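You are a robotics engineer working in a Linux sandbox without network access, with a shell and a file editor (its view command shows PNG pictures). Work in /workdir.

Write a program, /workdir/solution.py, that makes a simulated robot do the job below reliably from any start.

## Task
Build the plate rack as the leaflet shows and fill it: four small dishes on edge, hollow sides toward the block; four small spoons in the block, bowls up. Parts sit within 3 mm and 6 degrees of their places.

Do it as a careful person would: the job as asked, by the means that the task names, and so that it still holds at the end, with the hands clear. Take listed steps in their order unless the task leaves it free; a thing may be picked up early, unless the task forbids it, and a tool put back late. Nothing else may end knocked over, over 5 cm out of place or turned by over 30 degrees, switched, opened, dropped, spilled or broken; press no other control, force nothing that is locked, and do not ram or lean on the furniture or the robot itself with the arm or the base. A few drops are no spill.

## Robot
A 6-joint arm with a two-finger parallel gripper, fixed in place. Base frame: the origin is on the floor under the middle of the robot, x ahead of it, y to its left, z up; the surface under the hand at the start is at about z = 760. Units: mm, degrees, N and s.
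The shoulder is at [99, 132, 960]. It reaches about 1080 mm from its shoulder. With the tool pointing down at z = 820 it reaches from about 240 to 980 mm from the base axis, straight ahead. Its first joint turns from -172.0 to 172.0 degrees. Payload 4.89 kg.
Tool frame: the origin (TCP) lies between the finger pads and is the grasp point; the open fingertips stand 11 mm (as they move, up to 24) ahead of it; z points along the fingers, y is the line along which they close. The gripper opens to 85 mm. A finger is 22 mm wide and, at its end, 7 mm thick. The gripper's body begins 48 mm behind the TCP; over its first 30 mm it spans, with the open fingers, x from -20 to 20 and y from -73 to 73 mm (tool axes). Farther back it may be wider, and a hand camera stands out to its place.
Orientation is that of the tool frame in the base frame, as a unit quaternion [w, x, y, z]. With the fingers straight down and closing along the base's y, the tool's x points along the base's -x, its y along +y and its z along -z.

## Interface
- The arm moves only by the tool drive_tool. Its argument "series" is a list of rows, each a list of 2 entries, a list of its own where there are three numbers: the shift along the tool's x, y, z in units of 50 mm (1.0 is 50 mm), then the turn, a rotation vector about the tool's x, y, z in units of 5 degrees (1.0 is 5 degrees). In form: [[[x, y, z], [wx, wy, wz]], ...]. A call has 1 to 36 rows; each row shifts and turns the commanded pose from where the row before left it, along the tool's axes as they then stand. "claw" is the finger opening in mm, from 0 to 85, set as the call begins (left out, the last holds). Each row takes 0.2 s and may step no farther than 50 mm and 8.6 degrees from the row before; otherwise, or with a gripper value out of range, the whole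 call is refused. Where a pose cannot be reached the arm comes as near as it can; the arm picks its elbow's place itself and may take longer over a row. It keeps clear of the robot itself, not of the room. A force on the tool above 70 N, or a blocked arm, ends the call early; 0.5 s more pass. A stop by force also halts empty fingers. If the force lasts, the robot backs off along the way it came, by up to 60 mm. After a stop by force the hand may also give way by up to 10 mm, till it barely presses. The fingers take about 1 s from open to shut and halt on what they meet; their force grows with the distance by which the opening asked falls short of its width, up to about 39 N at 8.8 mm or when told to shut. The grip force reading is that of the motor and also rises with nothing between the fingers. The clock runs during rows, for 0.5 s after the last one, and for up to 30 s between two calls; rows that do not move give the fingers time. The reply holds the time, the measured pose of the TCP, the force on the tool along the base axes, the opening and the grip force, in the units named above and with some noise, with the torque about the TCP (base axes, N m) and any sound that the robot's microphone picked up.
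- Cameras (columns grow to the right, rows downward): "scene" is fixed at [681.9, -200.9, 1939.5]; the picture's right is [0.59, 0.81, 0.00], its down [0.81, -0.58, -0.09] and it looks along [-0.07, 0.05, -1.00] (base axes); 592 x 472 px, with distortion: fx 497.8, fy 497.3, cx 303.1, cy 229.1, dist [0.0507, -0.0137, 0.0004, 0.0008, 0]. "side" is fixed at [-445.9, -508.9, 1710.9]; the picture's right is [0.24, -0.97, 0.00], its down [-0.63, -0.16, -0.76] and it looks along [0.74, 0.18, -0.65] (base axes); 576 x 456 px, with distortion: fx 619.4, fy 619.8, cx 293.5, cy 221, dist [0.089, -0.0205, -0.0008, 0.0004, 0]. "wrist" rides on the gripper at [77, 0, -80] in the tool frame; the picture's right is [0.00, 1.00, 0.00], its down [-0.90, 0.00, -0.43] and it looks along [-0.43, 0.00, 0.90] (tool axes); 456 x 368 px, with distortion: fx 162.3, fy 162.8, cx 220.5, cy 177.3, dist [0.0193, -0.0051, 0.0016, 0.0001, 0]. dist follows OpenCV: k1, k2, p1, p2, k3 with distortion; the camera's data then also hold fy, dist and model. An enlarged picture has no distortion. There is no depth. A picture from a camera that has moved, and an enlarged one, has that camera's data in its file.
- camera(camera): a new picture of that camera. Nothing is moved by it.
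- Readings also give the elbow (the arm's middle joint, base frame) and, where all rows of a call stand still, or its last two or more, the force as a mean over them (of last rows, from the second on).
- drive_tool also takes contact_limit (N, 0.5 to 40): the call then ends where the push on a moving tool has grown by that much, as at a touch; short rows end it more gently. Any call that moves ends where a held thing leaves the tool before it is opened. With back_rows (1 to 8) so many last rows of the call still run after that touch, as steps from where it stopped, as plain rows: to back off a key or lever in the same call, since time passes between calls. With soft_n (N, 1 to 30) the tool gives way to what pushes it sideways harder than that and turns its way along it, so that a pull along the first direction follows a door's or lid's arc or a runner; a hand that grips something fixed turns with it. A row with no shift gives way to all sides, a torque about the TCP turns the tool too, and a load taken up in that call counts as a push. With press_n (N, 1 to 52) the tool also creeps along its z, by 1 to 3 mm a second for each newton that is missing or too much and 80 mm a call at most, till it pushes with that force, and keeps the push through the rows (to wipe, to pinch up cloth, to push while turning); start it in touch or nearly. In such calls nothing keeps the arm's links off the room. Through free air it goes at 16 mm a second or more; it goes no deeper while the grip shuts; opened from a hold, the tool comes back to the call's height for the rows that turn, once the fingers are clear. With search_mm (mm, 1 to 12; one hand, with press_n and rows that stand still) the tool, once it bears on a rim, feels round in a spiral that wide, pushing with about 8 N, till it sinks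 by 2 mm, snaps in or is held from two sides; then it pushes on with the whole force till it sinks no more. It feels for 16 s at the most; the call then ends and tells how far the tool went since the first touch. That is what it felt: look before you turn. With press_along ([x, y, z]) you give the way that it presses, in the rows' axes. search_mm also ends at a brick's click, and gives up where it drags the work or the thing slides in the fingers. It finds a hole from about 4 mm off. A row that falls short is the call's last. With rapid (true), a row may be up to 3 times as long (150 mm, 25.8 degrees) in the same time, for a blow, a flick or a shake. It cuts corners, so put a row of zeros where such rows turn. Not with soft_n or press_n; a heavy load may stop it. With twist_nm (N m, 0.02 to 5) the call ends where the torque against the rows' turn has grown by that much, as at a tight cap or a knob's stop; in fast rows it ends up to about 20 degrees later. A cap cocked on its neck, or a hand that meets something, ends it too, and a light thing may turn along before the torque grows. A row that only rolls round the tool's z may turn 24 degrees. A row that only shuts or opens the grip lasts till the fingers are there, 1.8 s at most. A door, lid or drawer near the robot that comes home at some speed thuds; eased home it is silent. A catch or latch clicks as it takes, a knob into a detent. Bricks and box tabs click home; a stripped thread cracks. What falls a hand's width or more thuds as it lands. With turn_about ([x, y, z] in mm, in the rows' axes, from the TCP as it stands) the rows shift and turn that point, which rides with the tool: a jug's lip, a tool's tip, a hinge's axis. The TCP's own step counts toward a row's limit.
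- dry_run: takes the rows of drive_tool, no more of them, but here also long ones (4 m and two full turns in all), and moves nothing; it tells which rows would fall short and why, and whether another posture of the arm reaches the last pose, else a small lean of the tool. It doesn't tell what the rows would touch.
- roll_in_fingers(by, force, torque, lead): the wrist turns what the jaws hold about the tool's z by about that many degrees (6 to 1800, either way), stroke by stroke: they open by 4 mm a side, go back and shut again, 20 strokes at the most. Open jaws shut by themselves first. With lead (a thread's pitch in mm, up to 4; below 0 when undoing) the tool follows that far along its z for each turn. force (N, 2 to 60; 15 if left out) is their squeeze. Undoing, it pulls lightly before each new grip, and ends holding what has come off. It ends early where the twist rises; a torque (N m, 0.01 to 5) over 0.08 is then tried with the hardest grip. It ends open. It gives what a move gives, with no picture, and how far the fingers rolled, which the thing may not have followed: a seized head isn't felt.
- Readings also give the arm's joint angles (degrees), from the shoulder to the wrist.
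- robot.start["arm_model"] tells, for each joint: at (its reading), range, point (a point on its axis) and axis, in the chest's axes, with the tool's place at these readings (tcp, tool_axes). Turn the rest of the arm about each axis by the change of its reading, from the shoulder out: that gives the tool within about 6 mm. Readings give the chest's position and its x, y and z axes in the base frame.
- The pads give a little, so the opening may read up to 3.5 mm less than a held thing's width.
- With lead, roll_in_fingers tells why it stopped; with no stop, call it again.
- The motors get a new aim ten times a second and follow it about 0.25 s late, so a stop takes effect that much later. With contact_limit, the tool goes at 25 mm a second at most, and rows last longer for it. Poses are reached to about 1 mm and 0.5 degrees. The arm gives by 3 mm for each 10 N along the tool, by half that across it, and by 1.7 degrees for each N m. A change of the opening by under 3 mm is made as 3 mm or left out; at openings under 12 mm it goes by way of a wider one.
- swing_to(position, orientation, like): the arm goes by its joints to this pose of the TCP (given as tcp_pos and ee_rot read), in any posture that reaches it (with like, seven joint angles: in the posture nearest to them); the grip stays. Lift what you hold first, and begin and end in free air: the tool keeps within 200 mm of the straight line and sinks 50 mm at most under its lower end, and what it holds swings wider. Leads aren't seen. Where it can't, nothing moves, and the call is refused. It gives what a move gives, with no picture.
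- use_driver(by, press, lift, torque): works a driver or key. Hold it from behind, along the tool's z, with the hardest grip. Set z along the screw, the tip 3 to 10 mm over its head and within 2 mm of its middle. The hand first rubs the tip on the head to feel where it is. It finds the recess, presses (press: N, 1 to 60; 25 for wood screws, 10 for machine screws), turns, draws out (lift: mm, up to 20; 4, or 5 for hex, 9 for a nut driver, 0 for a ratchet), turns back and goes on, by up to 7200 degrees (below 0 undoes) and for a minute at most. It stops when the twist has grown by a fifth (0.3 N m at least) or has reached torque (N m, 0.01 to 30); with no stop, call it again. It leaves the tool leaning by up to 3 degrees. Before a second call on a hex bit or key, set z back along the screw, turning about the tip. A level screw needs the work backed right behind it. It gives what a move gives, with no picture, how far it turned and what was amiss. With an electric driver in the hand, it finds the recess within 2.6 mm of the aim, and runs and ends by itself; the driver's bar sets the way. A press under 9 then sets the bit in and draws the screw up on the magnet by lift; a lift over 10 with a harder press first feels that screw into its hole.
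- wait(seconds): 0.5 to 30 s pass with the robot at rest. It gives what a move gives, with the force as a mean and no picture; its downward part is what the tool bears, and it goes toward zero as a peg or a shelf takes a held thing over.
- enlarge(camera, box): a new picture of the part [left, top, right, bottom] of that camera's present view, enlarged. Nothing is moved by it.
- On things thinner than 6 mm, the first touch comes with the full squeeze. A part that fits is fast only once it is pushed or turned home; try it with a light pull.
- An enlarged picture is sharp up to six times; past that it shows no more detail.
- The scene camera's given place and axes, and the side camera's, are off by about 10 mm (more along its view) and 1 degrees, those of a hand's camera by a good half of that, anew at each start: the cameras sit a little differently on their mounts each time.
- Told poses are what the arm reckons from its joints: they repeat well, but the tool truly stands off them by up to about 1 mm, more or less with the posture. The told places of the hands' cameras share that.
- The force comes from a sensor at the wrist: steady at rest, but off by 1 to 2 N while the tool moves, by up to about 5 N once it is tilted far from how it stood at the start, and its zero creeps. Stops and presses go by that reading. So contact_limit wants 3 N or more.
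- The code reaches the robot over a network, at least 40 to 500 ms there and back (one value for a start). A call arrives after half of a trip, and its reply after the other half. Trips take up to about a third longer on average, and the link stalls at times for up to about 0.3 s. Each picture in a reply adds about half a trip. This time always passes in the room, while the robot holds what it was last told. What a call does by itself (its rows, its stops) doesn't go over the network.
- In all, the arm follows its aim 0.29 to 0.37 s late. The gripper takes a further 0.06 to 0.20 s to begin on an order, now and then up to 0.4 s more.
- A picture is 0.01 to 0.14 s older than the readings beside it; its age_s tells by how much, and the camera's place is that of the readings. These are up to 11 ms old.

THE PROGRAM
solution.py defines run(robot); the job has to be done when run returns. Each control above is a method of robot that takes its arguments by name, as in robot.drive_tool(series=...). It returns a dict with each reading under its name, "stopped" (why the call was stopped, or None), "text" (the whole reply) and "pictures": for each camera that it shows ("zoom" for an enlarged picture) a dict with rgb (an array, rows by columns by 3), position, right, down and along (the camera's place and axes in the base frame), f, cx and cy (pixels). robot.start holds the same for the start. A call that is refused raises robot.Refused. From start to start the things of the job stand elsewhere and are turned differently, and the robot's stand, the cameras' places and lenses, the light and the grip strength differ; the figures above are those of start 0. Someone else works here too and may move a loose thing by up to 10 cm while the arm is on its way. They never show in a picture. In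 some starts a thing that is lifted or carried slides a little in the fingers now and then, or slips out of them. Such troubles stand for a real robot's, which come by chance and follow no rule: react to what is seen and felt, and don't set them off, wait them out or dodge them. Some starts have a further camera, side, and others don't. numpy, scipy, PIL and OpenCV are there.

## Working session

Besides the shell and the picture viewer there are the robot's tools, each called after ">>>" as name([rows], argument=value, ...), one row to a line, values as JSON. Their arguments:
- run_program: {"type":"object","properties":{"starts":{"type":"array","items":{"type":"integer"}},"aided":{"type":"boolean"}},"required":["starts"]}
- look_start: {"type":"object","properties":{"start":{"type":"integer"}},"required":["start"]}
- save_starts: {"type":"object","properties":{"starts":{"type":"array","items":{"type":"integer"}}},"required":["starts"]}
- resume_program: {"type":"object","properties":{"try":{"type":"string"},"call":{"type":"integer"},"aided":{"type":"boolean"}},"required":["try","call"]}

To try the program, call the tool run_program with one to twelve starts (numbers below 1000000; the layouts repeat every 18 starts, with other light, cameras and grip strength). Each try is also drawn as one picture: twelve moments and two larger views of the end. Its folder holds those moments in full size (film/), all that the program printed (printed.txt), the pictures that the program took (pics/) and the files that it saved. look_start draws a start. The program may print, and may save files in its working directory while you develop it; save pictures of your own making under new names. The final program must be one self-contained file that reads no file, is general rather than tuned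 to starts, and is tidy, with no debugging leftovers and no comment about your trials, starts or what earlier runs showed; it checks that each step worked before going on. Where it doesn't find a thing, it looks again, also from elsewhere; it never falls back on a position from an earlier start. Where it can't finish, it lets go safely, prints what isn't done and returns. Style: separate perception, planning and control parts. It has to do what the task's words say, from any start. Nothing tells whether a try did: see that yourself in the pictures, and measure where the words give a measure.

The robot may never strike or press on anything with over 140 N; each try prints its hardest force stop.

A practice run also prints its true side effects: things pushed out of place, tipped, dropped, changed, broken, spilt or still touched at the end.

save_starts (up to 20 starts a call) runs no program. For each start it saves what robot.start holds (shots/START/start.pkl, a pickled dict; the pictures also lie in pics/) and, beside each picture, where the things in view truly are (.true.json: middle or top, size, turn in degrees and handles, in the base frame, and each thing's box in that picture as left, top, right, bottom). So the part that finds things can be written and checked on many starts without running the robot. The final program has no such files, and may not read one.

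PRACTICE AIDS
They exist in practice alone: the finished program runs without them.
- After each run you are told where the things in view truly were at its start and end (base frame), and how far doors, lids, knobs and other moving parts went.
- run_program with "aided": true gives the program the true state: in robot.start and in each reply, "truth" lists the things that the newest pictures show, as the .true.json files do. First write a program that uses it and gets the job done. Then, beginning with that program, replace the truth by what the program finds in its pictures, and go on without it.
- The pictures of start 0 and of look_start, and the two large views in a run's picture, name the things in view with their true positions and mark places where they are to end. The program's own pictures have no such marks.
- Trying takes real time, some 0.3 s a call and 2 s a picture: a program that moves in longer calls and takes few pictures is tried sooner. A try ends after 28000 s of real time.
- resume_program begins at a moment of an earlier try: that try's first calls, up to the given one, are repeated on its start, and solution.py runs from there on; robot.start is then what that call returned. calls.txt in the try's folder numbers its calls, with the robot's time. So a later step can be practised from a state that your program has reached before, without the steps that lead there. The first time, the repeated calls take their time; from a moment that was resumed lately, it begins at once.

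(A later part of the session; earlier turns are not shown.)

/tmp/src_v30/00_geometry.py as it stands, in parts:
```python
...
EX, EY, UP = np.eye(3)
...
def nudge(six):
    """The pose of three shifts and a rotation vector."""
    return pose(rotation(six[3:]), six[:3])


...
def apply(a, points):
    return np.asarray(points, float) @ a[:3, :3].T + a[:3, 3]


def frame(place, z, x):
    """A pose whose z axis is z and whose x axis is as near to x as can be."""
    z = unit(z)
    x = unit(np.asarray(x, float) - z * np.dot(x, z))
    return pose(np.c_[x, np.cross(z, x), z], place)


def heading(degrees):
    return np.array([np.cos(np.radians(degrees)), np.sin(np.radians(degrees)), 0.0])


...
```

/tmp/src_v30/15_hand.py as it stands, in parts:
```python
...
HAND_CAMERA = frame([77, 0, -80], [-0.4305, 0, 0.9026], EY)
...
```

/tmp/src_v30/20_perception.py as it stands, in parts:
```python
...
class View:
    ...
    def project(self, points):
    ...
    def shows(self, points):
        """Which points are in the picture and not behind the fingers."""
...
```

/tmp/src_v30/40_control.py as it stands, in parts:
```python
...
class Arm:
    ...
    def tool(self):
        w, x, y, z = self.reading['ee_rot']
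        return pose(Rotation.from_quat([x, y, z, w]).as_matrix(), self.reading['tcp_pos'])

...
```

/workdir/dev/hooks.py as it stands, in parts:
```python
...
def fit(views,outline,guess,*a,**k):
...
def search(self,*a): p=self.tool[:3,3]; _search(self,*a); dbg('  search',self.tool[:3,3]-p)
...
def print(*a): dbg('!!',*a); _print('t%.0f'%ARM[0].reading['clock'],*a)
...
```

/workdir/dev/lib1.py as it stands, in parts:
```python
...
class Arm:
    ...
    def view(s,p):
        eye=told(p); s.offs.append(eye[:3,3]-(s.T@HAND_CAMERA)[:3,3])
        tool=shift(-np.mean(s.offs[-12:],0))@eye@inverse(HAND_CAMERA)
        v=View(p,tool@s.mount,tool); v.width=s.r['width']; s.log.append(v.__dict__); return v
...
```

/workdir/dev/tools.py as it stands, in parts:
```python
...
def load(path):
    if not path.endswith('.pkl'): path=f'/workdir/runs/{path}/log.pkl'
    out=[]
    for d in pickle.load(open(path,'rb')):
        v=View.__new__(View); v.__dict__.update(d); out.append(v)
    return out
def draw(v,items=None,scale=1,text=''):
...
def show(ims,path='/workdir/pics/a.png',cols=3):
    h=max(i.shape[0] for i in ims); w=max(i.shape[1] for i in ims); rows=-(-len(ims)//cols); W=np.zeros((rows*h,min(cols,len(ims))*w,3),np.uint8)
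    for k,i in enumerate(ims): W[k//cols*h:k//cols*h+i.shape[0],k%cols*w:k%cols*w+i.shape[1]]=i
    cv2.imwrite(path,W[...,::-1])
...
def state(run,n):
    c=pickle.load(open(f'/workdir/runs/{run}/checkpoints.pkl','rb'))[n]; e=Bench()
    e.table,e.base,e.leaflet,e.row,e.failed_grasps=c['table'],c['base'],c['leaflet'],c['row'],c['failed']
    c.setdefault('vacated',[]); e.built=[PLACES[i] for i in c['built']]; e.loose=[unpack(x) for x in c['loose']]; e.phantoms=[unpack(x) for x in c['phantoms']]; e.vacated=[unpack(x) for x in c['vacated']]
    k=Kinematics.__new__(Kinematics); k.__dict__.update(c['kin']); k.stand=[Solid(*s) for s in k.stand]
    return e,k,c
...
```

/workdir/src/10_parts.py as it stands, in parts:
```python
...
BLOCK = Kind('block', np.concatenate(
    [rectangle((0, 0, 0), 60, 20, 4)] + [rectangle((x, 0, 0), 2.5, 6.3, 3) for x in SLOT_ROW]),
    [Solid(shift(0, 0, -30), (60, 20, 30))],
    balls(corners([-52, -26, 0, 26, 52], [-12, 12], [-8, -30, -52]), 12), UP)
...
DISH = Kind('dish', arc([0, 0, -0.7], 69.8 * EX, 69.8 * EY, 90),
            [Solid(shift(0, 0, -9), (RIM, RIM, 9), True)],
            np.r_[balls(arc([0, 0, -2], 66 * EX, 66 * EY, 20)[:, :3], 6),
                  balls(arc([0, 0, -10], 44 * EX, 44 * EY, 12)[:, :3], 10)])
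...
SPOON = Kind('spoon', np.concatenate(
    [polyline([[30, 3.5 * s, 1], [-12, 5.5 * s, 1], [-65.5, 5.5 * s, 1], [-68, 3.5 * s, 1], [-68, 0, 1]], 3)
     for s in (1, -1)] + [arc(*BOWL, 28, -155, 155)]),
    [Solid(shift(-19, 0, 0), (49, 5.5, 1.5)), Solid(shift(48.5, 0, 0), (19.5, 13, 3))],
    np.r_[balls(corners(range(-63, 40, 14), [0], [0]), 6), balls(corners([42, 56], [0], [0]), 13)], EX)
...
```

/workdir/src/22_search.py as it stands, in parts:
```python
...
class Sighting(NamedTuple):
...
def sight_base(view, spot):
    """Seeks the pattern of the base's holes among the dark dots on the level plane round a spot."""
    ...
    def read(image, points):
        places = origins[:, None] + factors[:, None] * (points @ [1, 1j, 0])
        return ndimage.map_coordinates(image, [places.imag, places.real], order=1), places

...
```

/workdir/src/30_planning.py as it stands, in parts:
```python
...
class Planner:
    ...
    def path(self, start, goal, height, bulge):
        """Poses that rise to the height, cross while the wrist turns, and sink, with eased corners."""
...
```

View /workdir/pics/a.png

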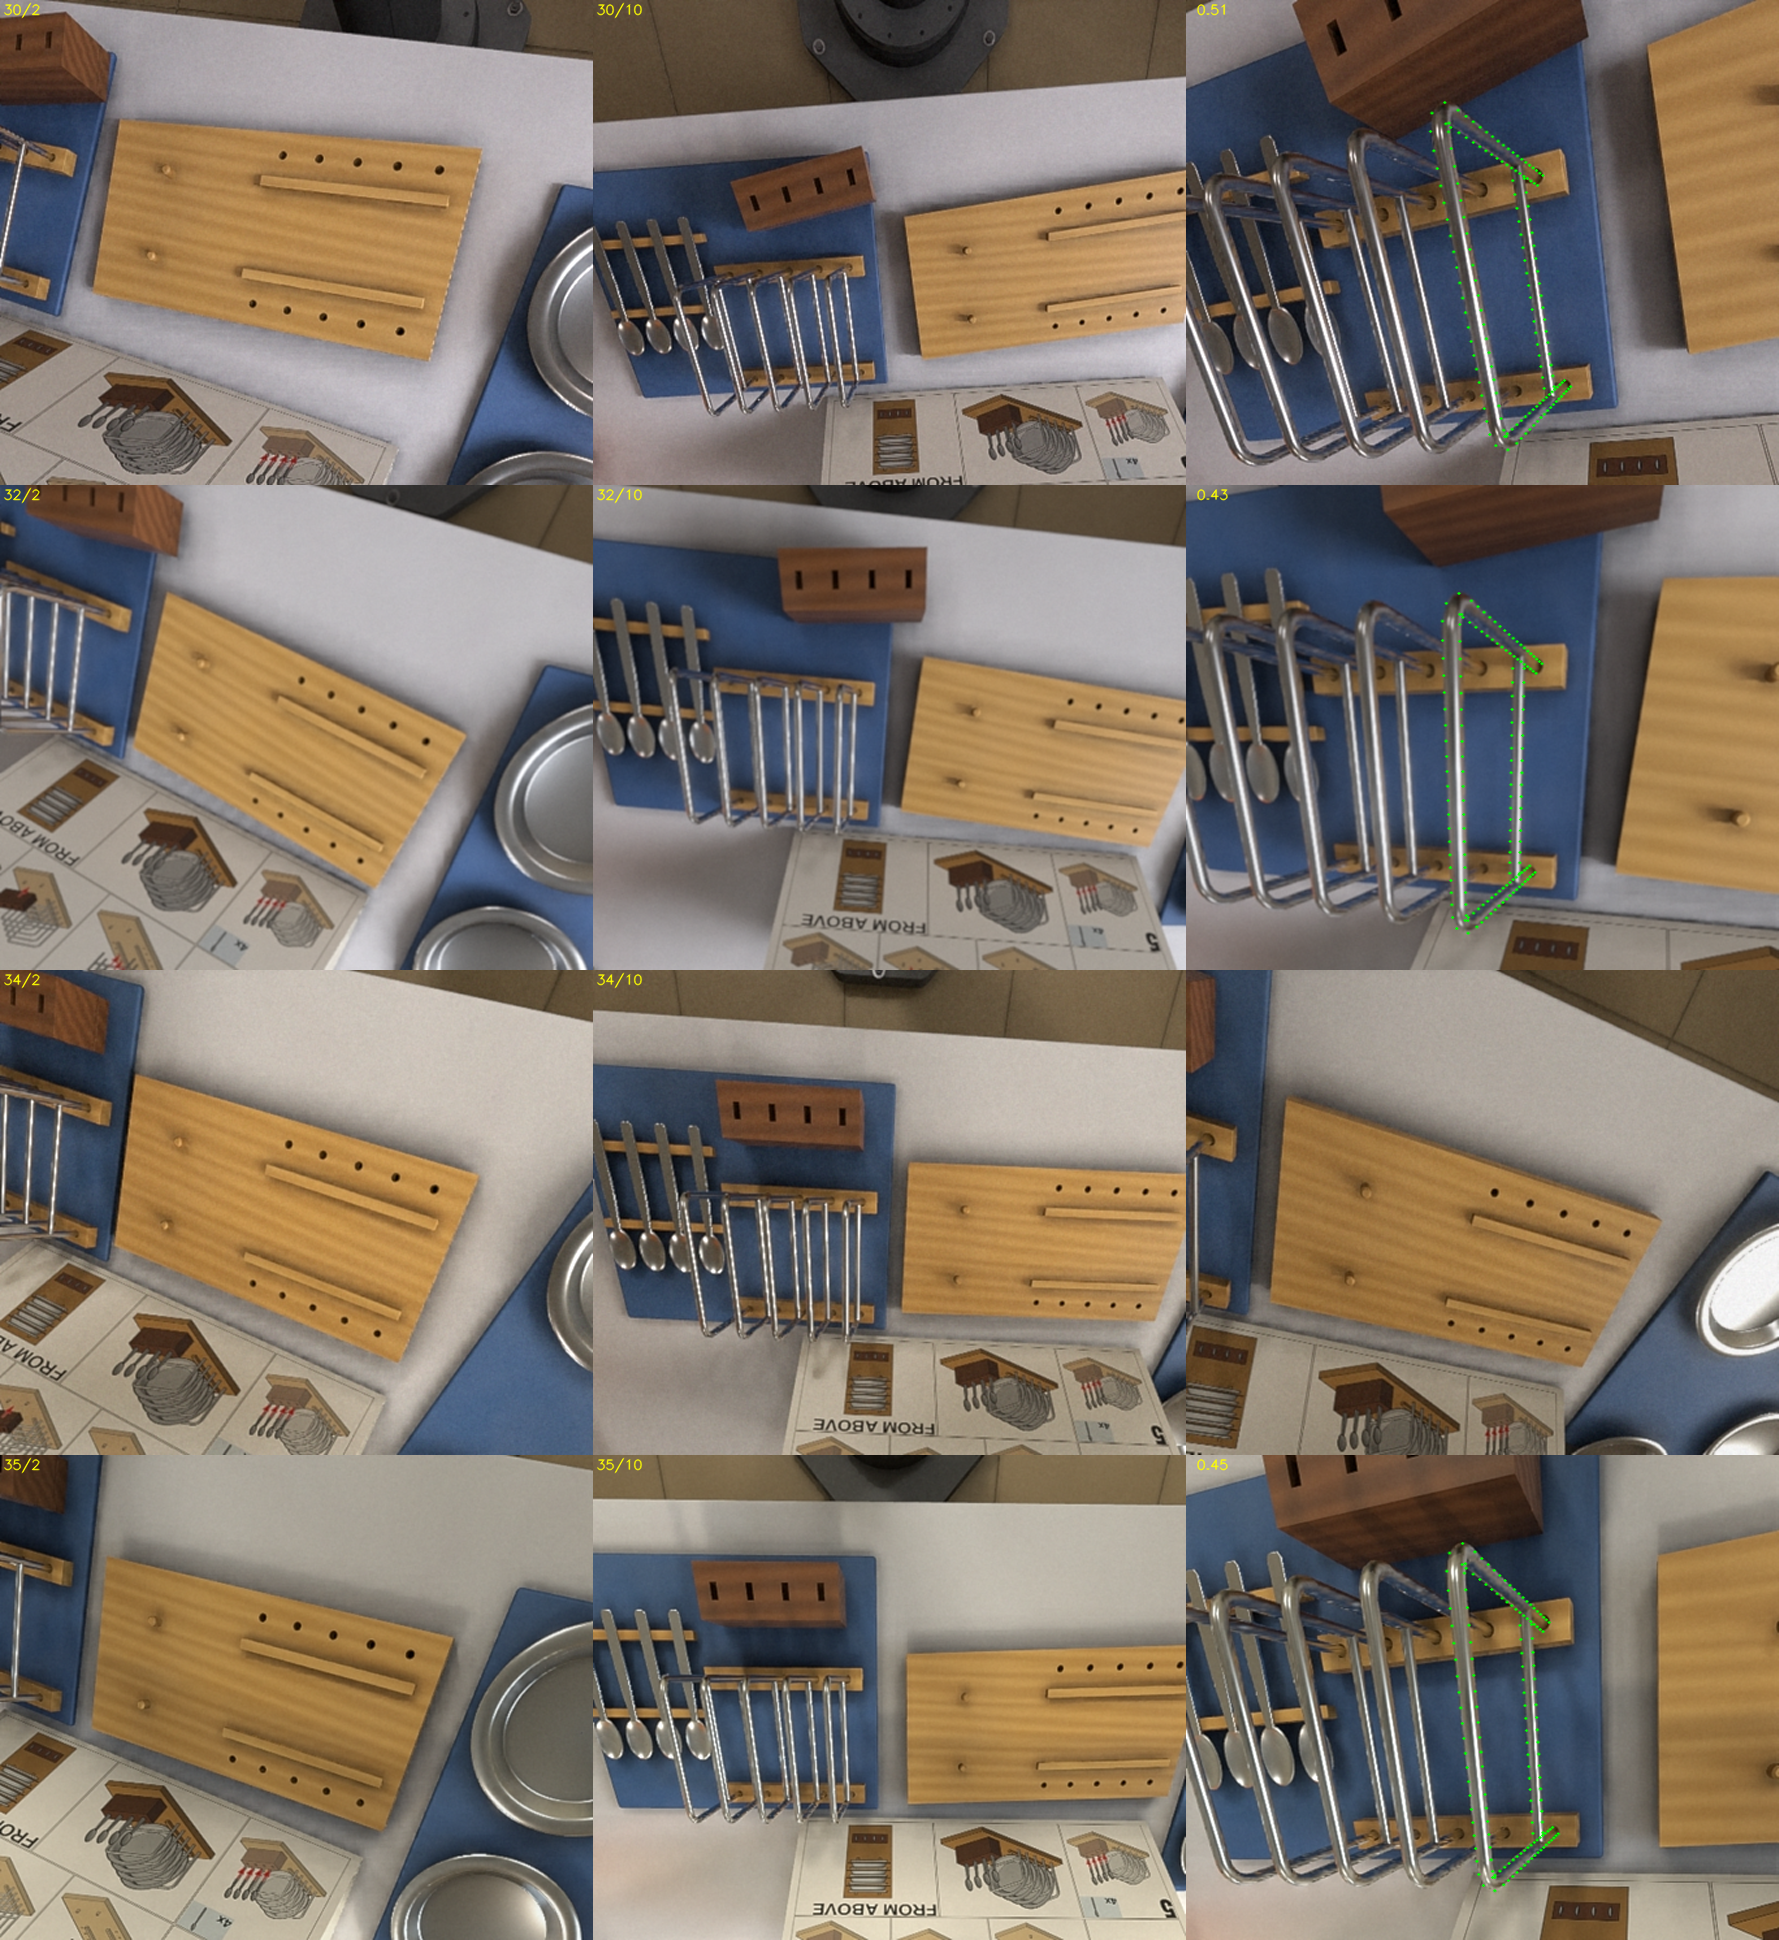

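```bash
cd /workdir; cat > dev/t44.py <<'E'
import sys; sys.path.insert(0,'dev')
from tools import *
import re
for s in sys.argv[1:]:
    L=load(s); txt=open(f'runs/{s}/debug.txt').read(); m=re.search(r'base \[([^\]]*)\] (\S+)',txt); spot=np.array(m.group(1).split(),float)
    S=[sight_base(v,spot) for v in L if v.caller=='calibrate']; S=[x for x in S if x][:10]
    base=frame(spot,UP,heading(float(m.group(2))))
    f0=[x.view.focal.copy() for x in S]
    def solve(free,S=S):
        def errors(st,split=False):
            full=np.zeros(14); full[free]=st
            mount=HAND_CAMERA@nudge(full[:6]); where=base@nudge(full[6:12]); out=[]
            for (v,_,holes,px),f in zip(S,f0):
                v.eye=v.tool@mount; v.focal=f*(1+full[12]/100)*[1,1+full[13]/100]; d=np.linalg.norm(v.eye[:3,3]-apply(where,holes.mean(0)))
                out.append((v.project(apply(where,holes))-px)*d/v.focal)
            return (out,full) if split else np.r_[np.concatenate(out).ravel(),full[:6]/[30,30,30,5,5,5],full[8]/3]
        r=least_squares(errors,np.zeros(len(free))); out,full=errors(r.x,True)
        print('  rms %.2f'%np.concatenate(out).std(),full,' '.join('%.1f,%.1f/%.2f'%(*o.mean(0),(o-o.mean(0)).std()) for o in out))
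    print(s,len(S))
    solve([0,1,2,3,4,5,6,7,8,11]); solve([0,1,2,3,4,5,6,7,8,11,12]); solve(list(range(12))); solve(list(range(14)))
E
python3 dev/t44.py 032_start30 032_start34 032_start32 032_start35 032_start37
```

```text
032_start30 9
  rms 1.11 [-4.43 -4.18  8.68 -0.13  0.63  0.57  0.64 -0.51  1.41  0.    0.    0.52  0.    0.  ] 1.5,-0.2/0.29 -1.4,1.4/0.15 0.0,-2.0/0.21 -1.3,0.4/0.23 1.3,0.3/0.33 0.4,1.8/0.18 0.4,0.2/0.59 -0.1,-0.9/0.21 -0.7,-1.0/0.70
  rms 1.00 [-4.66 -2.48  5.72  0.29  0.68  0.54  0.9  -0.45  1.31  0.    0.    0.55  2.01  0.  ] 1.2,0.2/0.35 -1.1,1.4/0.44 0.2,-1.9/0.32 -1.2,0.3/0.30 0.9,0.1/0.33 0.2,1.6/0.28 0.3,0.1/0.45 -0.2,-0.7/0.45 -0.2,-0.9/0.70
  rms 1.11 [-4.42 -4.17  8.73 -0.13  0.64  0.54  0.65 -0.47  1.49 -0.15 -0.08  0.57  0.    0.  ] 1.5,-0.2/0.30 -1.4,1.4/0.18 0.0,-2.0/0.25 -1.3,0.5/0.21 1.3,0.3/0.34 0.4,1.8/0.20 0.4,0.2/0.62 -0.1,-0.9/0.19 -0.7,-1.0/0.69
  rms 1.00 [-4.61 -2.33  5.54  0.25  0.63  0.68  0.93 -0.38  1.28 -0.04  0.17  0.43  2.19 -0.44] 1.1,0.0/0.42 -1.1,1.4/0.43 0.3,-1.8/0.31 -1.2,0.3/0.39 0.9,0.1/0.38 0.2,1.5/0.29 0.3,0.1/0.51 -0.2,-0.7/0.41 -0.3,-0.9/0.76
032_start34 5
  rms 0.71 [-10.08  -1.27  10.98  -0.5    0.89  -1.25  -0.15   0.22  -0.36   0.     0.     0.09   0.     0.  ] -0.6,0.0/0.16 0.1,-1.5/0.11 -0.0,0.6/0.34 0.9,0.2/0.42 -0.4,0.5/0.43
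  rms 0.71 [-10.46  -0.46   7.62  -0.38   0.97  -1.35  -0.17   0.23  -0.38   0.     0.     0.19   0.93   0.  ] -0.7,0.0/0.15 0.2,-1.4/0.12 0.0,0.6/0.35 0.8,0.2/0.42 -0.4,0.5/0.40
  rms 0.69 [-10.36  -1.23  10.54  -0.52   1.08  -1.68  -0.27   0.13  -0.24   0.58  -0.12   0.48   0.     0.  ] -0.6,-0.0/0.26 0.1,-1.4/0.28 0.0,0.6/0.21 0.8,0.2/0.28 -0.4,0.4/0.47
  rms 0.61 [-9.51  1.12 -4.16  0.02  1.01 -1.93 -0.35  0.01 -0.28  0.72 -0.76  0.54  3.53  1.43] -0.5,-0.0/0.22 0.1,-1.0/0.37 -0.0,0.5/0.22 0.7,0.1/0.40 -0.3,0.4/0.54
032_start32 9
  rms 0.24 [-7.86 -1.88 17.05 -0.23 -0.4   0.64 -0.06  0.17  0.    0.    0.    0.15  0.    0.  ] 0.1,-0.3/0.14 -0.1,0.3/0.18 -0.0,0.1/0.13 -0.2,0.1/0.14 0.1,-0.2/0.15 0.2,-0.0/0.13 0.3,-0.2/0.11 -0.2,0.3/0.08 -0.2,-0.1/0.15
  rms 0.23 [-7.9  -1.66 16.62 -0.18 -0.37  0.58 -0.05  0.17 -0.03  0.    0.    0.21  0.27  0.  ] 0.1,-0.3/0.12 -0.0,0.4/0.15 0.0,0.1/0.09 -0.2,0.1/0.11 0.1,-0.2/0.13 0.2,-0.0/0.12 0.3,-0.2/0.10 -0.3,0.4/0.08 -0.2,-0.1/0.14
  rms 0.24 [-7.87 -1.88 17.02 -0.23 -0.4   0.65 -0.06  0.16 -0.09  0.05  0.09  0.14  0.    0.  ] 0.1,-0.3/0.16 -0.1,0.3/0.18 -0.0,0.1/0.12 -0.2,0.1/0.16 0.1,-0.2/0.13 0.2,-0.0/0.12 0.3,-0.2/0.11 -0.2,0.3/0.08 -0.2,-0.1/0.14
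  rms 0.23 [-7.92 -1.69 16.65 -0.17 -0.37  0.58 -0.05  0.16 -0.11  0.01  0.04  0.21  0.23  0.1 ] 0.1,-0.2/0.12 -0.0,0.4/0.13 0.0,0.1/0.09 -0.2,0.1/0.11 0.1,-0.3/0.12 0.2,-0.0/0.12 0.3,-0.2/0.11 -0.3,0.3/0.09 -0.2,-0.1/0.12
032_start35 10
  rms 0.18 [-2.05 -0.03 -5.7  -0.12  0.6  -0.19 -0.04  0.07  0.03  0.    0.   -0.21  0.    0.  ] -0.1,-0.0/0.05 0.1,-0.1/0.11 -0.3,0.2/0.10 0.2,-0.1/0.08 0.1,-0.0/0.07 0.1,-0.1/0.09 0.2,-0.2/0.09 -0.1,0.2/0.12 -0.0,-0.1/0.09 -0.2,0.2/0.14
  rms 0.17 [-2.08  0.1  -5.95 -0.09  0.6  -0.17 -0.02  0.08  0.02  0.    0.   -0.23  0.17  0.  ] -0.1,0.0/0.04 0.1,-0.1/0.07 -0.3,0.2/0.08 0.2,-0.1/0.07 0.0,-0.0/0.06 0.1,-0.1/0.12 0.2,-0.2/0.09 -0.1,0.2/0.12 -0.0,-0.1/0.09 -0.1,0.2/0.11
  rms 0.18 [-2.05 -0.04 -5.66 -0.12  0.61 -0.2  -0.04  0.06  0.15  0.03 -0.11 -0.2   0.    0.  ] -0.0,-0.0/0.07 0.1,-0.1/0.10 -0.3,0.2/0.09 0.2,-0.1/0.11 0.1,-0.0/0.06 0.1,-0.1/0.09 0.2,-0.2/0.09 -0.1,0.2/0.09 -0.0,-0.1/0.09 -0.2,0.2/0.14
  rms 0.16 [-2.08  0.06 -5.86 -0.07  0.62 -0.22 -0.02  0.06  0.12 -0.01 -0.17 -0.18  0.12  0.16] -0.1,0.1/0.04 0.1,-0.1/0.04 -0.3,0.2/0.04 0.2,-0.1/0.09 0.0,-0.1/0.06 0.2,-0.1/0.10 0.2,-0.2/0.08 -0.2,0.2/0.09 -0.0,-0.1/0.11 -0.1,0.2/0.09
032_start37 10
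  rms 0.28 [-3.68  4.38 10.65 -0.07 -0.89  0.34 -0.07 -0.12 -0.06  0.    0.   -0.59  0.    0.  ] 0.1,0.3/0.04 -0.3,0.0/0.11 0.4,-0.5/0.08 0.1,0.2/0.08 -0.4,-0.1/0.14 0.1,-0.1/0.11 -0.2,-0.2/0.08 0.0,0.1/0.07 0.2,0.5/0.11 -0.0,-0.3/0.17
  rms 0.28 [-3.69  4.42 10.57 -0.06 -0.88  0.33 -0.07 -0.12 -0.06  0.    0.   -0.57  0.05  0.  ] 0.1,0.3/0.04 -0.3,0.0/0.10 0.4,-0.5/0.07 0.1,0.2/0.08 -0.4,-0.1/0.13 0.1,-0.1/0.12 -0.2,-0.2/0.08 0.0,0.1/0.07 0.2,0.6/0.10 -0.0,-0.3/0.17
  rms 0.27 [-3.68  4.39 10.67 -0.06 -0.88  0.33 -0.08 -0.14  0.03  0.1  -0.08 -0.59  0.    0.  ] 0.1,0.3/0.07 -0.3,0.0/0.10 0.4,-0.5/0.05 0.1,0.2/0.08 -0.4,-0.1/0.12 0.1,-0.1/0.11 -0.2,-0.2/0.07 0.0,0.1/0.06 0.2,0.5/0.10 -0.0,-0.3/0.15
  rms 0.27 [-3.71  4.39 10.66 -0.03 -0.84  0.24 -0.06 -0.16  0.02  0.07 -0.15 -0.49 -0.01  0.19] 0.2,0.3/0.05 -0.3,0.1/0.08 0.4,-0.5/0.04 0.1,0.2/0.09 -0.4,-0.1/0.10 0.1,-0.1/0.10 -0.2,-0.1/0.09 -0.0,0.1/0.07 0.2,0.5/0.07 0.0,-0.3/0.12
```

```bash
cd /workdir; cat > dev/t45.py <<'E'
import sys; sys.path.insert(0,'dev')
from tools import *
for s,n in (('032_start32',2),('032_start30',2),('032_start35',3)):
    L=load(s); e,k,c=state(s,n); V_=[v for v in L if v.caller=='overlook' and c['clock']-55<v.clock<=c['clock']][-14:]
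    for kind in (BLOCK,DISH,SPOON):
        t=[t for t in e.loose if t.kind is kind][0]; out=[]
        for v in V_:
            if v.shows(t.points).mean()>0.9:
                r=fit([v],kind.outline,t.pose,(3,3,0,0,0,1),(6,3,3),1.2); out.append('%.2f(%.1f,%.1f)'%(r.quality,*(r.pose-t.pose)[:2,3]))
        print(s,kind.name,'%.2f'%t.quality,*out)
    g=[np.percentile(np.hypot(*[np.linalg.norm(x,axis=2) for x in v.slopes]),[50,90,99]) for v in V_]; print(np.mean(g,0))
E
python3 dev/t45.py; python3 dev/tools.py 032_start32 1.5 108 107 106 104; cp pics/a.png pics/b.png; python3 - <<'E'
import sys; sys.path.insert(0,'/workdir/dev')
from tools import *
L=load('032_start32'); M=load('032_start30'); print(len(L),len(M))
show([draw(v,None,1.5) for v in (L[-1],L[-2],M[-1],M[-2])],cols=2)
E
```

```text
032_start32 block 0.54 0.86(-1.2,1.1) 0.88(-0.0,-0.1) 0.88(1.5,-1.2)
032_start32 dish 0.58 0.68(0.2,-0.1) 0.61(3.6,2.1) 0.67(0.0,-0.2)
032_start32 spoon 0.60 0.86(-1.3,1.3) 0.83(0.1,0.0) 0.79(1.1,-1.6)
[0.07 0.58 1.55]
032_start30 block 0.75 0.86(0.5,0.4) 0.88(0.3,-0.8)
032_start30 dish 0.70 0.86(-0.1,-0.2) 0.90(-0.0,-0.1)
032_start30 spoon 0.71 0.83(0.3,-0.9)
[0.08 0.47 1.48]
032_start35 block 0.77 0.89(0.2,-0.0) 0.76(0.1,-0.2) 0.94(-0.2,0.4)
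032_start35 dish 0.84 0.89(0.4,0.6) 0.86(-0.3,-0.2) 0.91(-0.1,-0.3) 0.94(0.2,0.1)
032_start35 spoon 0.82 0.90(0.2,0.0) 0.90(0.2,-0.4) 0.90(-0.2,0.3)
[0.07 0.64 1.84]
109 123
```

View /workdir/pics/a.png

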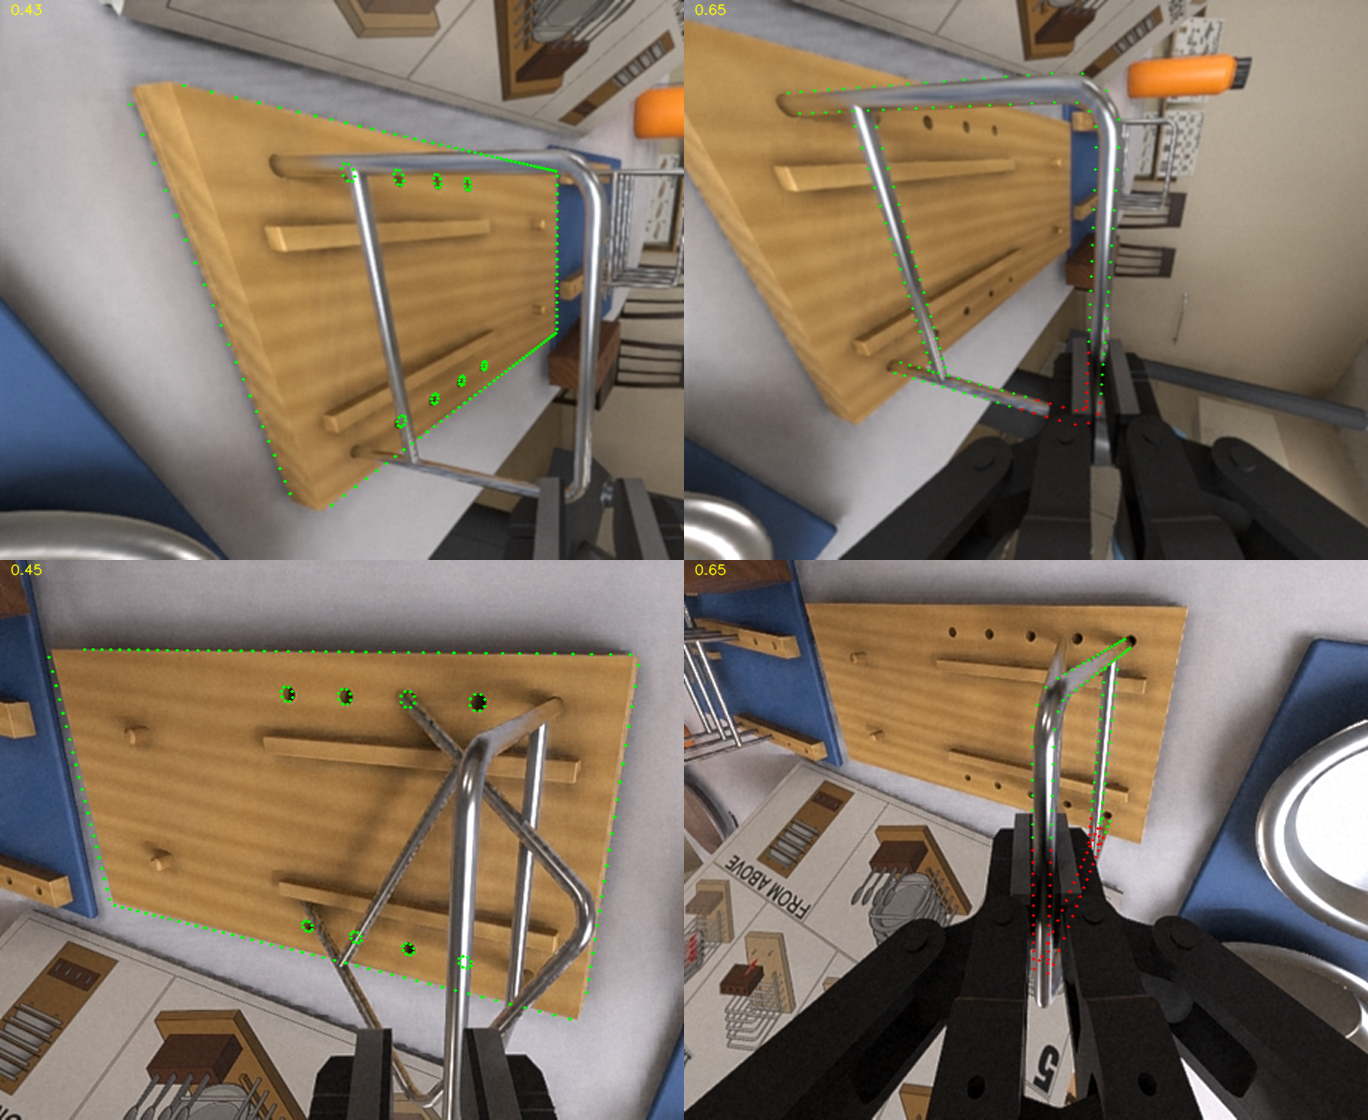

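```bash
cd /workdir; grep -A400 -m1 "t1320 !! DROP" runs/032_start37/debug.txt | grep -v -E "fit_rack|sight_slots" | sed -E 's/(dis|div|blo) [0-9.]+\([-0-9,]*\) ?//g' | cut -c1-200 | head -120
```

```text
t1320 !! DROP made at [ 329. -409.  938.]
t1320 !! Spoon: the arm was stopped: the held thing left the tool (made).
t1320 == recover spoon w 0.0 #16
t1323 grip 10 [ 373.7 -376.2  937.2] F [-1.25, -0.04, -1.53] w 9.9  
t1364   review spoon [192, 193] ---- 0.09 0.14 0.17 0.22
t1413   stock 13s spo 0.78(224,-487,778) spo 0.77(201,-509,778) spo 0.77(178,-532,778) spo* 0.65(295,-313,765) spo* 0.52(185,-538,804)
t1413   truth (294,-313,770) tilt 1 (225,-487,778) tilt 0 (202,-509,778) tilt 0 (179,-532,778) tilt 0
t1413 == pick spoon w 85.1 #17
t1441   fit inspect spoon* [208, 209, 210, 211] q0.78 n384 [-0. -1.  5.] [1. 2. 0.] [ 295. -314.  770.] tilt 5
t1446 == take spoon w 20.5  merit 10 direct z [-0.71  0.   -0.71] at [-2.  0. 18.]
t1446   fit confirm spoon [212] q0.95 n64 [-0.21 -0.08 -0.31] [-0.   -0.03  0.05]
t1456   creep True [4.63 1.55 5.45] F [-1.0, -0.3, -1.0]
t1459 grip 0 [ 297.4 -310.9  793.8] F [-0.78, -0.33, -1.27] w 10.6  
t1462   load [213] q0.79 [-0.68 -0.31 -0.04] [0.01 0.28 0.43]
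t1462 == deliver spoon w 10.6 
t1473 !! DROP made at [ 396. -268.  937.]
t1473 !! Spoon: the arm was stopped: the held thing left the tool (made).
t1473 == recover spoon w 0.0 #18
t1476 grip 10 [ 444.8 -281.2  937.2] F [0.75, 1.93, -2.37] w 9.9  
t1519   review spoon [219, 220] ---- 0.09 0.15 0.13 0.24
t1568   stock 13s spo 0.78(224,-487,778) spo 0.77(201,-510,778) spo 0.77(179,-533,777) spo* 0.67(441,-355,763) spo* 0.54(445,-354,777)
t1568   truth (441,-354,762) tilt 1 (224,-487,778) tilt 0 (202,-509,778) tilt 0 (179,-532,778) tilt 0
t1568 == pick spoon w 85.1 #19
t1601   fit inspect spoon* [235, 236, 237, 238] q0.78 n384 [-1.  0. -1.] [-3. -0.  0.] [ 441. -355.  762.] tilt 3
t1613   fit inspect spoon* [239, 240, 241, 242] q0.78 n384 [  1.  -6. -15.] [-10. -14.   6.] [ 441. -355.  762.] tilt 2
t1625   fit inspect spoon [243, 244] q0.89 n192 [0. 0. 1.] [-0.  0. -0.] [ 225. -487.  779.] tilt 0
t1630 == take spoon w 20.5  merit 25 direct z [-0.77  0.   -0.64] at [-0.  0. 17.]
t1630   fit confirm spoon [245] q0.95 n64 [-0.25 -0.26 -0.33] [-0.01 -0.04  0.11]
t1639   creep True [-0.02 -0.1  -0.22] F [-0.6, -1.1, -1.2]
t1642 grip 0 [ 224.6 -487.2  795.9] F [-0.64, -1.05, -0.95] w 10.6  
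t1645 !! Spoon: it is not in the fingers as it should be.
t1645 == recover spoon w 6.3 #20
t1645   stop {} [ 224.6 -487.1  831.1] F [-1.68, -0.38, -1.48] w 0.0 stopped in row 1: the held thing left the tool; th 
t1648 grip 10 [ 224.6 -487.   831.1] F [-1.69, -0.46, -1.41] w 9.9  
t1692   review spoon [251, 252] ---- 0.09 0.15 0.15 0.23
t1741   stock 13s spo 0.79(178,-532,778) spo 0.75(201,-510,778) spo* 0.64(441,-355,762) spo* 0.77(219,-485,778) spo* 0.54(444,-353,778)
t1741   truth (441,-354,762) tilt 1 (220,-485,778) tilt 0 (202,-510,778) tilt 0 (179,-532,778) tilt 0
t1741 == pick spoon w 84.8 #21
t1770   fit inspect spoon* [267, 268, 269, 270] q0.87 n384 [0. 0. 0.] [ 0.  0. -0.] [ 220. -486.  779.] tilt 2
t1775 == take spoon w 20.1  merit 13 direct z [-0.77  0.   -0.64] at [-0.  0. 17.]
t1775   fit confirm spoon [271] q0.96 n64 [-0.32 -0.16 -0.19] [-0.   -0.    0.08]
t1781   creep True [-0.1  -0.29 -0.08] F [-0.7, -1.2, -1.4]
t1783 grip 0 [ 220.6 -485.5  795.8] F [-0.57, -1.18, -0.8] w 10.9  
t1786   load [272] q0.82 [-0.57 -0.14 -0.05] [-0.02  0.11  0.23]
t1786 == deliver spoon w 10.9 
t1789   stop {} [ 288.9 -437.   857.7] F [-1.7, 0.1, -1.8] w 0.0 stopped in row 7: the held thing left the tool; th 
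t1789 !! Spoon: the arm was stopped: stopped in row 7: the held thing left the tool; the commanded pose is now the measured one.
t1789 !! SKIP a spoon could not be set in
t1794 == pick spoon w 0.0 #22
t1813   fit inspect spoon* [273, 274, 275, 276] q0.79 n384 [-1.  0. -1.] [-10.  -0.  -0.] [ 441. -355.  762.] tilt 8
t1832   fit inspect spoon* [277, 278, 279, 280] q0.78 n384 [  2.  -7. -15.] [-23. -14.   5.] [ 441. -355.  762.] tilt 11
t1840   fit inspect spoon [281, 282] q0.91 n192 [0. 1. 1.] [ 0.  0. -0.] [ 202. -510.  779.] tilt 0
t1844 == take spoon w 20.1  merit 23 direct z [-0.71  0.   -0.71] at [-2.  0. 18.]
t1844   fit confirm spoon [283] q0.96 n64 [-0.16 -0.51 -0.32] [-0.   -0.04  0.12]
t1849   creep True [ 0.25 -0.28  0.6 ] F [-1.4, -1.0, -0.9]
t1852 grip 0 [ 200.8 -509.3  798.1] F [-1.53, -0.85, -0.67] w 10.6  
t1854   load [284] q0.88 [ 0.08 -0.12 -0.02] [-0.02  0.01 -0.11]
t1854 == deliver spoon w 10.6 
t1861   load [286] q0.79 [-0.03  0.13 -0.04] [ 0.01  0.2  -0.  ]
t1865   creep True [-0.28  0.19  0.18] F [1.6, 1.2, -0.8]
t1871   creep True [-0.28  0.19  0.18] F [1.8, 1.2, -0.7]
t1871   fit load_stays 30 [287] q0.88 n30 [-0.47 -0.82 -0.04] [ 0.08  0.1  -0.42]
t1871 == release spoon w 10.6 
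t1873 grip 19 [ 463.9 -273.2  866.4] F [1.55, 1.25, -0.49] w 19.5  
t1898   review spoon [288, 289] --x 0.10 0.16 0.61
t1898 == pick spoon w 19.5 #23
t1898 no route views_of [ 412.74 -292.75  900.33] 33 28
t1940   fit inspect spoon* [293, 294, 295, 296] q0.70 n384 [0. 0. 1.] [10. -1. -0.] [ 441. -355.  763.] tilt 2
t1958   fit inspect spoon* [297, 298, 299, 300] q0.73 n384 [-0. -0.  0.] [ 2. -0. -0.] [ 441. -355.  762.] tilt 9
t1971   fit inspect spoon [301, 302] q0.91 n192 [0. 0. 0.] [-0.  0. -0.] [ 179. -533.  779.] tilt 0
t1976 == take spoon w 19.5  merit 22 direct z [-0.71  0.   -0.71] at [-2.  0. 18.]
t1976   fit confirm spoon [303] q0.96 n64 [-0.35 -0.23 -0.16] [-0.    0.    0.11]
t1981   creep True [0.23 0.18 0.22] F [-1.6, -1.0, -0.9]
t1984 grip 0 [ 178.5 -531.3  797.6] F [-1.59, -1.04, -1.01] w 10.6  
t1986   load [304] q0.83 [-0.58 -0.1  -0.04] [-0.02  0.32 -0.13]
t1986 == deliver spoon w 10.6 
t1995   load [306] q0.78 [-0.36 -0.34 -0.07] [ 0.02 -0.52 -0.58]
t1999   creep True [ 0.38  0.28 -0.15] F [1.1, 1.4, -1.6]
t2005   creep True [-0.22 -0.02 -0.95] F [1.0, 1.1, -0.6]
t2005   fit load_stays 30 [307] q0.80 n30 [ 0.25 -0.16 -0.05] [-0.08  0.12  0.17]
t2005 == release spoon w 10.6 
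t2007 grip 19 [ 445. -251.  866.] F [1.23, 1.02, -0.31] w 19.5  
t2033   review spoon [308, 309] -xx 0.12 0.69 0.60
t2033 == pick spoon w 19.5 #24
t2052   fit inspect spoon* [310, 311, 312, 313] q0.74 n384 [-0. -0.  0.] [-7.  0.  0.] [ 441. -355.  763.] tilt 5
t2064   fit inspect spoon* [314, 315, 316, 317] q0.73 n384 [0. 0. 0.] [11. -1. -0.] [ 441. -355.  762.] tilt 2
t2064 !! Spoon: none can be taken.
t2064 == recover spoon w 19.5 #25
t2068 grip 29.5 [ 453.9 -447.5  885.3] F [-0.75, 1.13, -0.65] w 29.7  
t2114   review spoon [323, 324] -xx 0.11 0.68 0.67
t2163   stock 13s spo* 0.64(441,-355,763) spo* 0.77(280,-443,779)
t2163   truth (441,-354,762) tilt 1 (281,-443,783) tilt 169
t2163 == pick spoon w 85.1 #26
t2194   fit inspect spoon* [339, 340, 341, 342] q0.90 n384 [-0.  0.  1.] [1. 1. 0.] [ 281. -443.  781.] tilt 12
t2199 == take spoon w 20.5  merit 10 direct z [-0.71  0.   -0.71] at [-2.  0. 18.]
t2199   fit confirm spoon [343] q0.00 n64 [0. 0. 0.] [0. 0. 0.]
t2199 !! Spoon: it is no longer where it was seen.
t2199 == recover spoon w 20.5 #27
t2203 grip 30.5 [ 305.5 -469.9  821. ] F [-2.05, -1.06, 0.04] w 30.4  
t2249   review spoon [349, 350] -xx 0.12 0.68 0.60
t2298   stock 15s spo* 0.68(441,-355,762) spo* 0.76(332,-420,778)
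t2298   truth (441,-354,762) tilt 1 (333,-420,780) tilt 171
t2298 == pick spoon w 85.1 #28
t2330   fit inspect spoon* [365, 366, 367, 368] q0.92 n384 [-0.  1. -0.] [ 0. -0.  0.] [ 333. -420.  778.] tilt 11
t2335 == take spoon w 20.1  merit 9 direct z [-0.71  0.   -0.71] at [-2.  0. 18.]
t2335   fit confirm spoon [369] q0.96 n64 [-0.03 -0.39 -0.28] [ 0.   -0.04  0.21]
t2342   creep True [ 0.5  -0.65  0.19] F [-1.6, -1.1, -0.5]
t2344 grip 0 [ 335.8 -421.3  796.6] F [-1.52, -1.05, -0.06] w 10.9  
t2347   load [370] q0.86 [-0.29 -0.17 -0.05] [-0.01 -0.17 -0.  ]
t2347 == deliver spoon w 10.9 
t2355   load [372] q0.83 [ 0.3   0.11 -0.04] [0.02 0.14 0.06]
t2359   creep True [ 0.07 -0.47  0.62] F [1.3, 1.5, -0.3]
t2368   creep False [-0.13 -0.27 40.72] F [0.4, 1.1, 0.0]
t2369   load [373] q0.71 [ 0.01 -0.03 -0.09] [ 0.02 -0.62 -0.1 ]
t2379   creep False [-0.19 -0.24 40.79] F [0.6, 1.6, 0.2]
t2380   load [374] q0.72 [ 0.    0.1  -0.02] [0.02 0.15 0.14]
t2390   creep True [-0.08  0.05 -1.07] F [0.8, 1.6, -0.1]
t2390   fit load_stays 30 [375] q0.81 n30 [ 0.12 -0.83 -0.05] [-0.01  0.06  0.07]
t2390 == release spoon w 10.9 
t2393 grip 19 [ 423.9 -227.5  865.7] F [0.56, 1.35, -0.02] w 19.5  
```

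```bash
cd /workdir; grep -H -E "stop .*(left the tool|held thing)" runs/*/debug.txt | grep -v made | cut -c1-170; ls runs | wc -l; du -sh runs
```

```text
runs/027_start20/debug.txt:t462   stop {} [ 324.2 -453.  1049.6] F [0.4, 0.7, -0.5] w 0.0 stopped in row 8: the held thing left the tool; the commanded pose is now the me
runs/027_start22/debug.txt:t651   stop {'claw': 0} [917.9  96.1 797.6] F [0.52, 5.15, 3.09] w 0.0 stopped in row 1: the held thing left the tool; the commanded pose is no
runs/027_start22/debug.txt:t755   stop {} [916.4  67.1 927.4] F [0.3, 4.3, 1.5] w 0.0 stopped in row 6: the held thing left the tool; the commanded pose is now the measur
runs/027_start27/debug.txt:t241   stop {} [ 698.7 -291.3 1041.9] F [-1.0, 0.6, 1.5] w 0.0 stopped in row 9: the held thing left the tool; the commanded pose is now the me
runs/028_start22/debug.txt:t217   stop {} [796.8 -15.3 805.6] F [0.4, 4.9, 3.2] w 0.0 stopped in row 8: the held thing left the tool; the commanded pose is now the measur
runs/029_start21/debug.txt:t656   stop {'claw': 0} [ 527.7 -284.   810.1] F [0.15, -0.74, 3.26] w 0.0 stopped in row 1: the held thing left the tool; th 
runs/029_start21/debug.txt:t1002   stop {} [ 571.6 -208.4  930.5] F [-1.0, -0.4, -0.2] w 0.0 stopped in row 23: the held thing left the tool; t 
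runs/029_start24/debug.txt:t696   stop {} [ 556.3 -182.3  952.9] F [0.3, -0.7, -0.9] w 0.0 stopped in row 25: the held thing left the tool; t 
runs/029_start24/debug.txt:t852   stop {'contact_limit': 4} [ 607.9 -171.2  927.7] F [-0.6, -1.0, 0.8] w 0.0 stopped in row 24: the held thing left the tool; t 
runs/029_start24/debug.txt:t1011   stop {'contact_limit': 12} [ 714.8 -111.7  828.5] F [0.8, -0.7, -0.6] w 0.0 stopped in row 5: the held thing left the tool; th 
runs/029_start24/debug.txt:t1462   stop {} [ 337.3 -441.2  955.3] F [-0.4, -1.0, 0.1] w 0.0 stopped in row 6: the held thing left the tool; th 
runs/030_start29/debug.txt:t644   stop {'contact_limit': 12} [753.7  65.  821.1] F [-0.3, 1.2, 0.1] w 7.2 stopped in row 6: the held thing left the tool; th 
runs/030_start29/debug.txt:t787   stop {'contact_limit': 12} [769.6  69.3 821.2] F [-0.1, 0.6, 0.4] w 6.9 stopped in row 6: the held thing left the tool; th 
runs/030_start29/debug.txt:t936   stop {'contact_limit': 12} [931.1 -72.7 820.1] F [0.3, 0.8, 0.6] w 7.5 stopped in row 6: the held thing left the tool; th 
runs/030_start29/debug.txt:t1076   stop {'contact_limit': 12} [699.9  42.4 822.1] F [-0.8, 1.5, 0.0] w 7.5 stopped in row 6: the held thing left the tool; th 
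runs/030_start29/debug.txt:t1414   stop {'contact_limit': 12} [915.7 -67.9 820. ] F [-0.4, 1.2, 0.1] w 8.1 stopped in row 6: the held thing left the tool; th 
runs/030_start29/debug.txt:t1713   stop {'contact_limit': 12} [868.  185.6 820.8] F [-0.4, 0.7, 0.5] w 8.1 stopped in row 6: the held thing left the tool; th 
runs/030_start29/debug.txt:t1864   stop {'contact_limit': 12} [851.3 186.1 821.6] F [-0.9, 1.4, 0.3] w 8.4 stopped in row 6: the held thing left the tool; th 
runs/030_start29/debug.txt:t2011   stop {'contact_limit': 12} [812.8 159.4 821.6] F [-1.3, 1.3, 0.5] w 7.5 stopped in row 6: the held thing left the tool; th 
runs/030_start29/debug.txt:t2162   stop {'contact_limit': 12} [802.9 147.4 819.2] F [-1.4, 1.4, 0.1] w 8.4 stopped in row 6: the held thing left the tool; th 
runs/030_start31/debug.txt:t942   stop {} [ 910.3  166.2 1026.4] F [0.5, -1.8, -1.6] w 0.0 stopped in row 8: the held thing left the tool; th 
runs/030_start33/debug.txt:t300   stop {} [ 489.3 -426.8  955.1] F [0.2, -0.5, -0.8] w 0.0 stopped in row 5: the held thing left the tool; th 
runs/030_start33/debug.txt:t1350   stop {} [ 705.9 -117.1 1066.9] F [-0.1, 0.8, -1.2] w 0.0 stopped in row 23: the held thing left the tool; t 
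runs/030_start33/debug.txt:t1996   stop {} [ 805.5  -40.5 1032.4] F [-1.2, -1.0, 0.8] w 0.3 stopped in row 31: the held thing left the tool; t 
runs/030_start33/debug.txt:t2616   stop {} [ 660.3 -230.5 1129.3] F [-0.8, 0.7, -3.0] w 0.0 stopped in row 6: the held thing left the tool; th 
runs/030_start33/debug.txt:t3595   stop {} [ 505.4 -406.4  863.7] F [-0.34, 0.06, -5.07] w 18.9 stopped in row 1: the held thing left the tool; th 
runs/032_start37/debug.txt:t1645   stop {} [ 224.6 -487.1  831.1] F [-1.68, -0.38, -1.48] w 0.0 stopped in row 1: the held thing left the tool; th 
runs/032_start37/debug.txt:t1789   stop {} [ 288.9 -437.   857.7] F [-1.7, 0.1, -1.8] w 0.0 stopped in row 7: the held thing left the tool; th 
81
7.1G	runs
```

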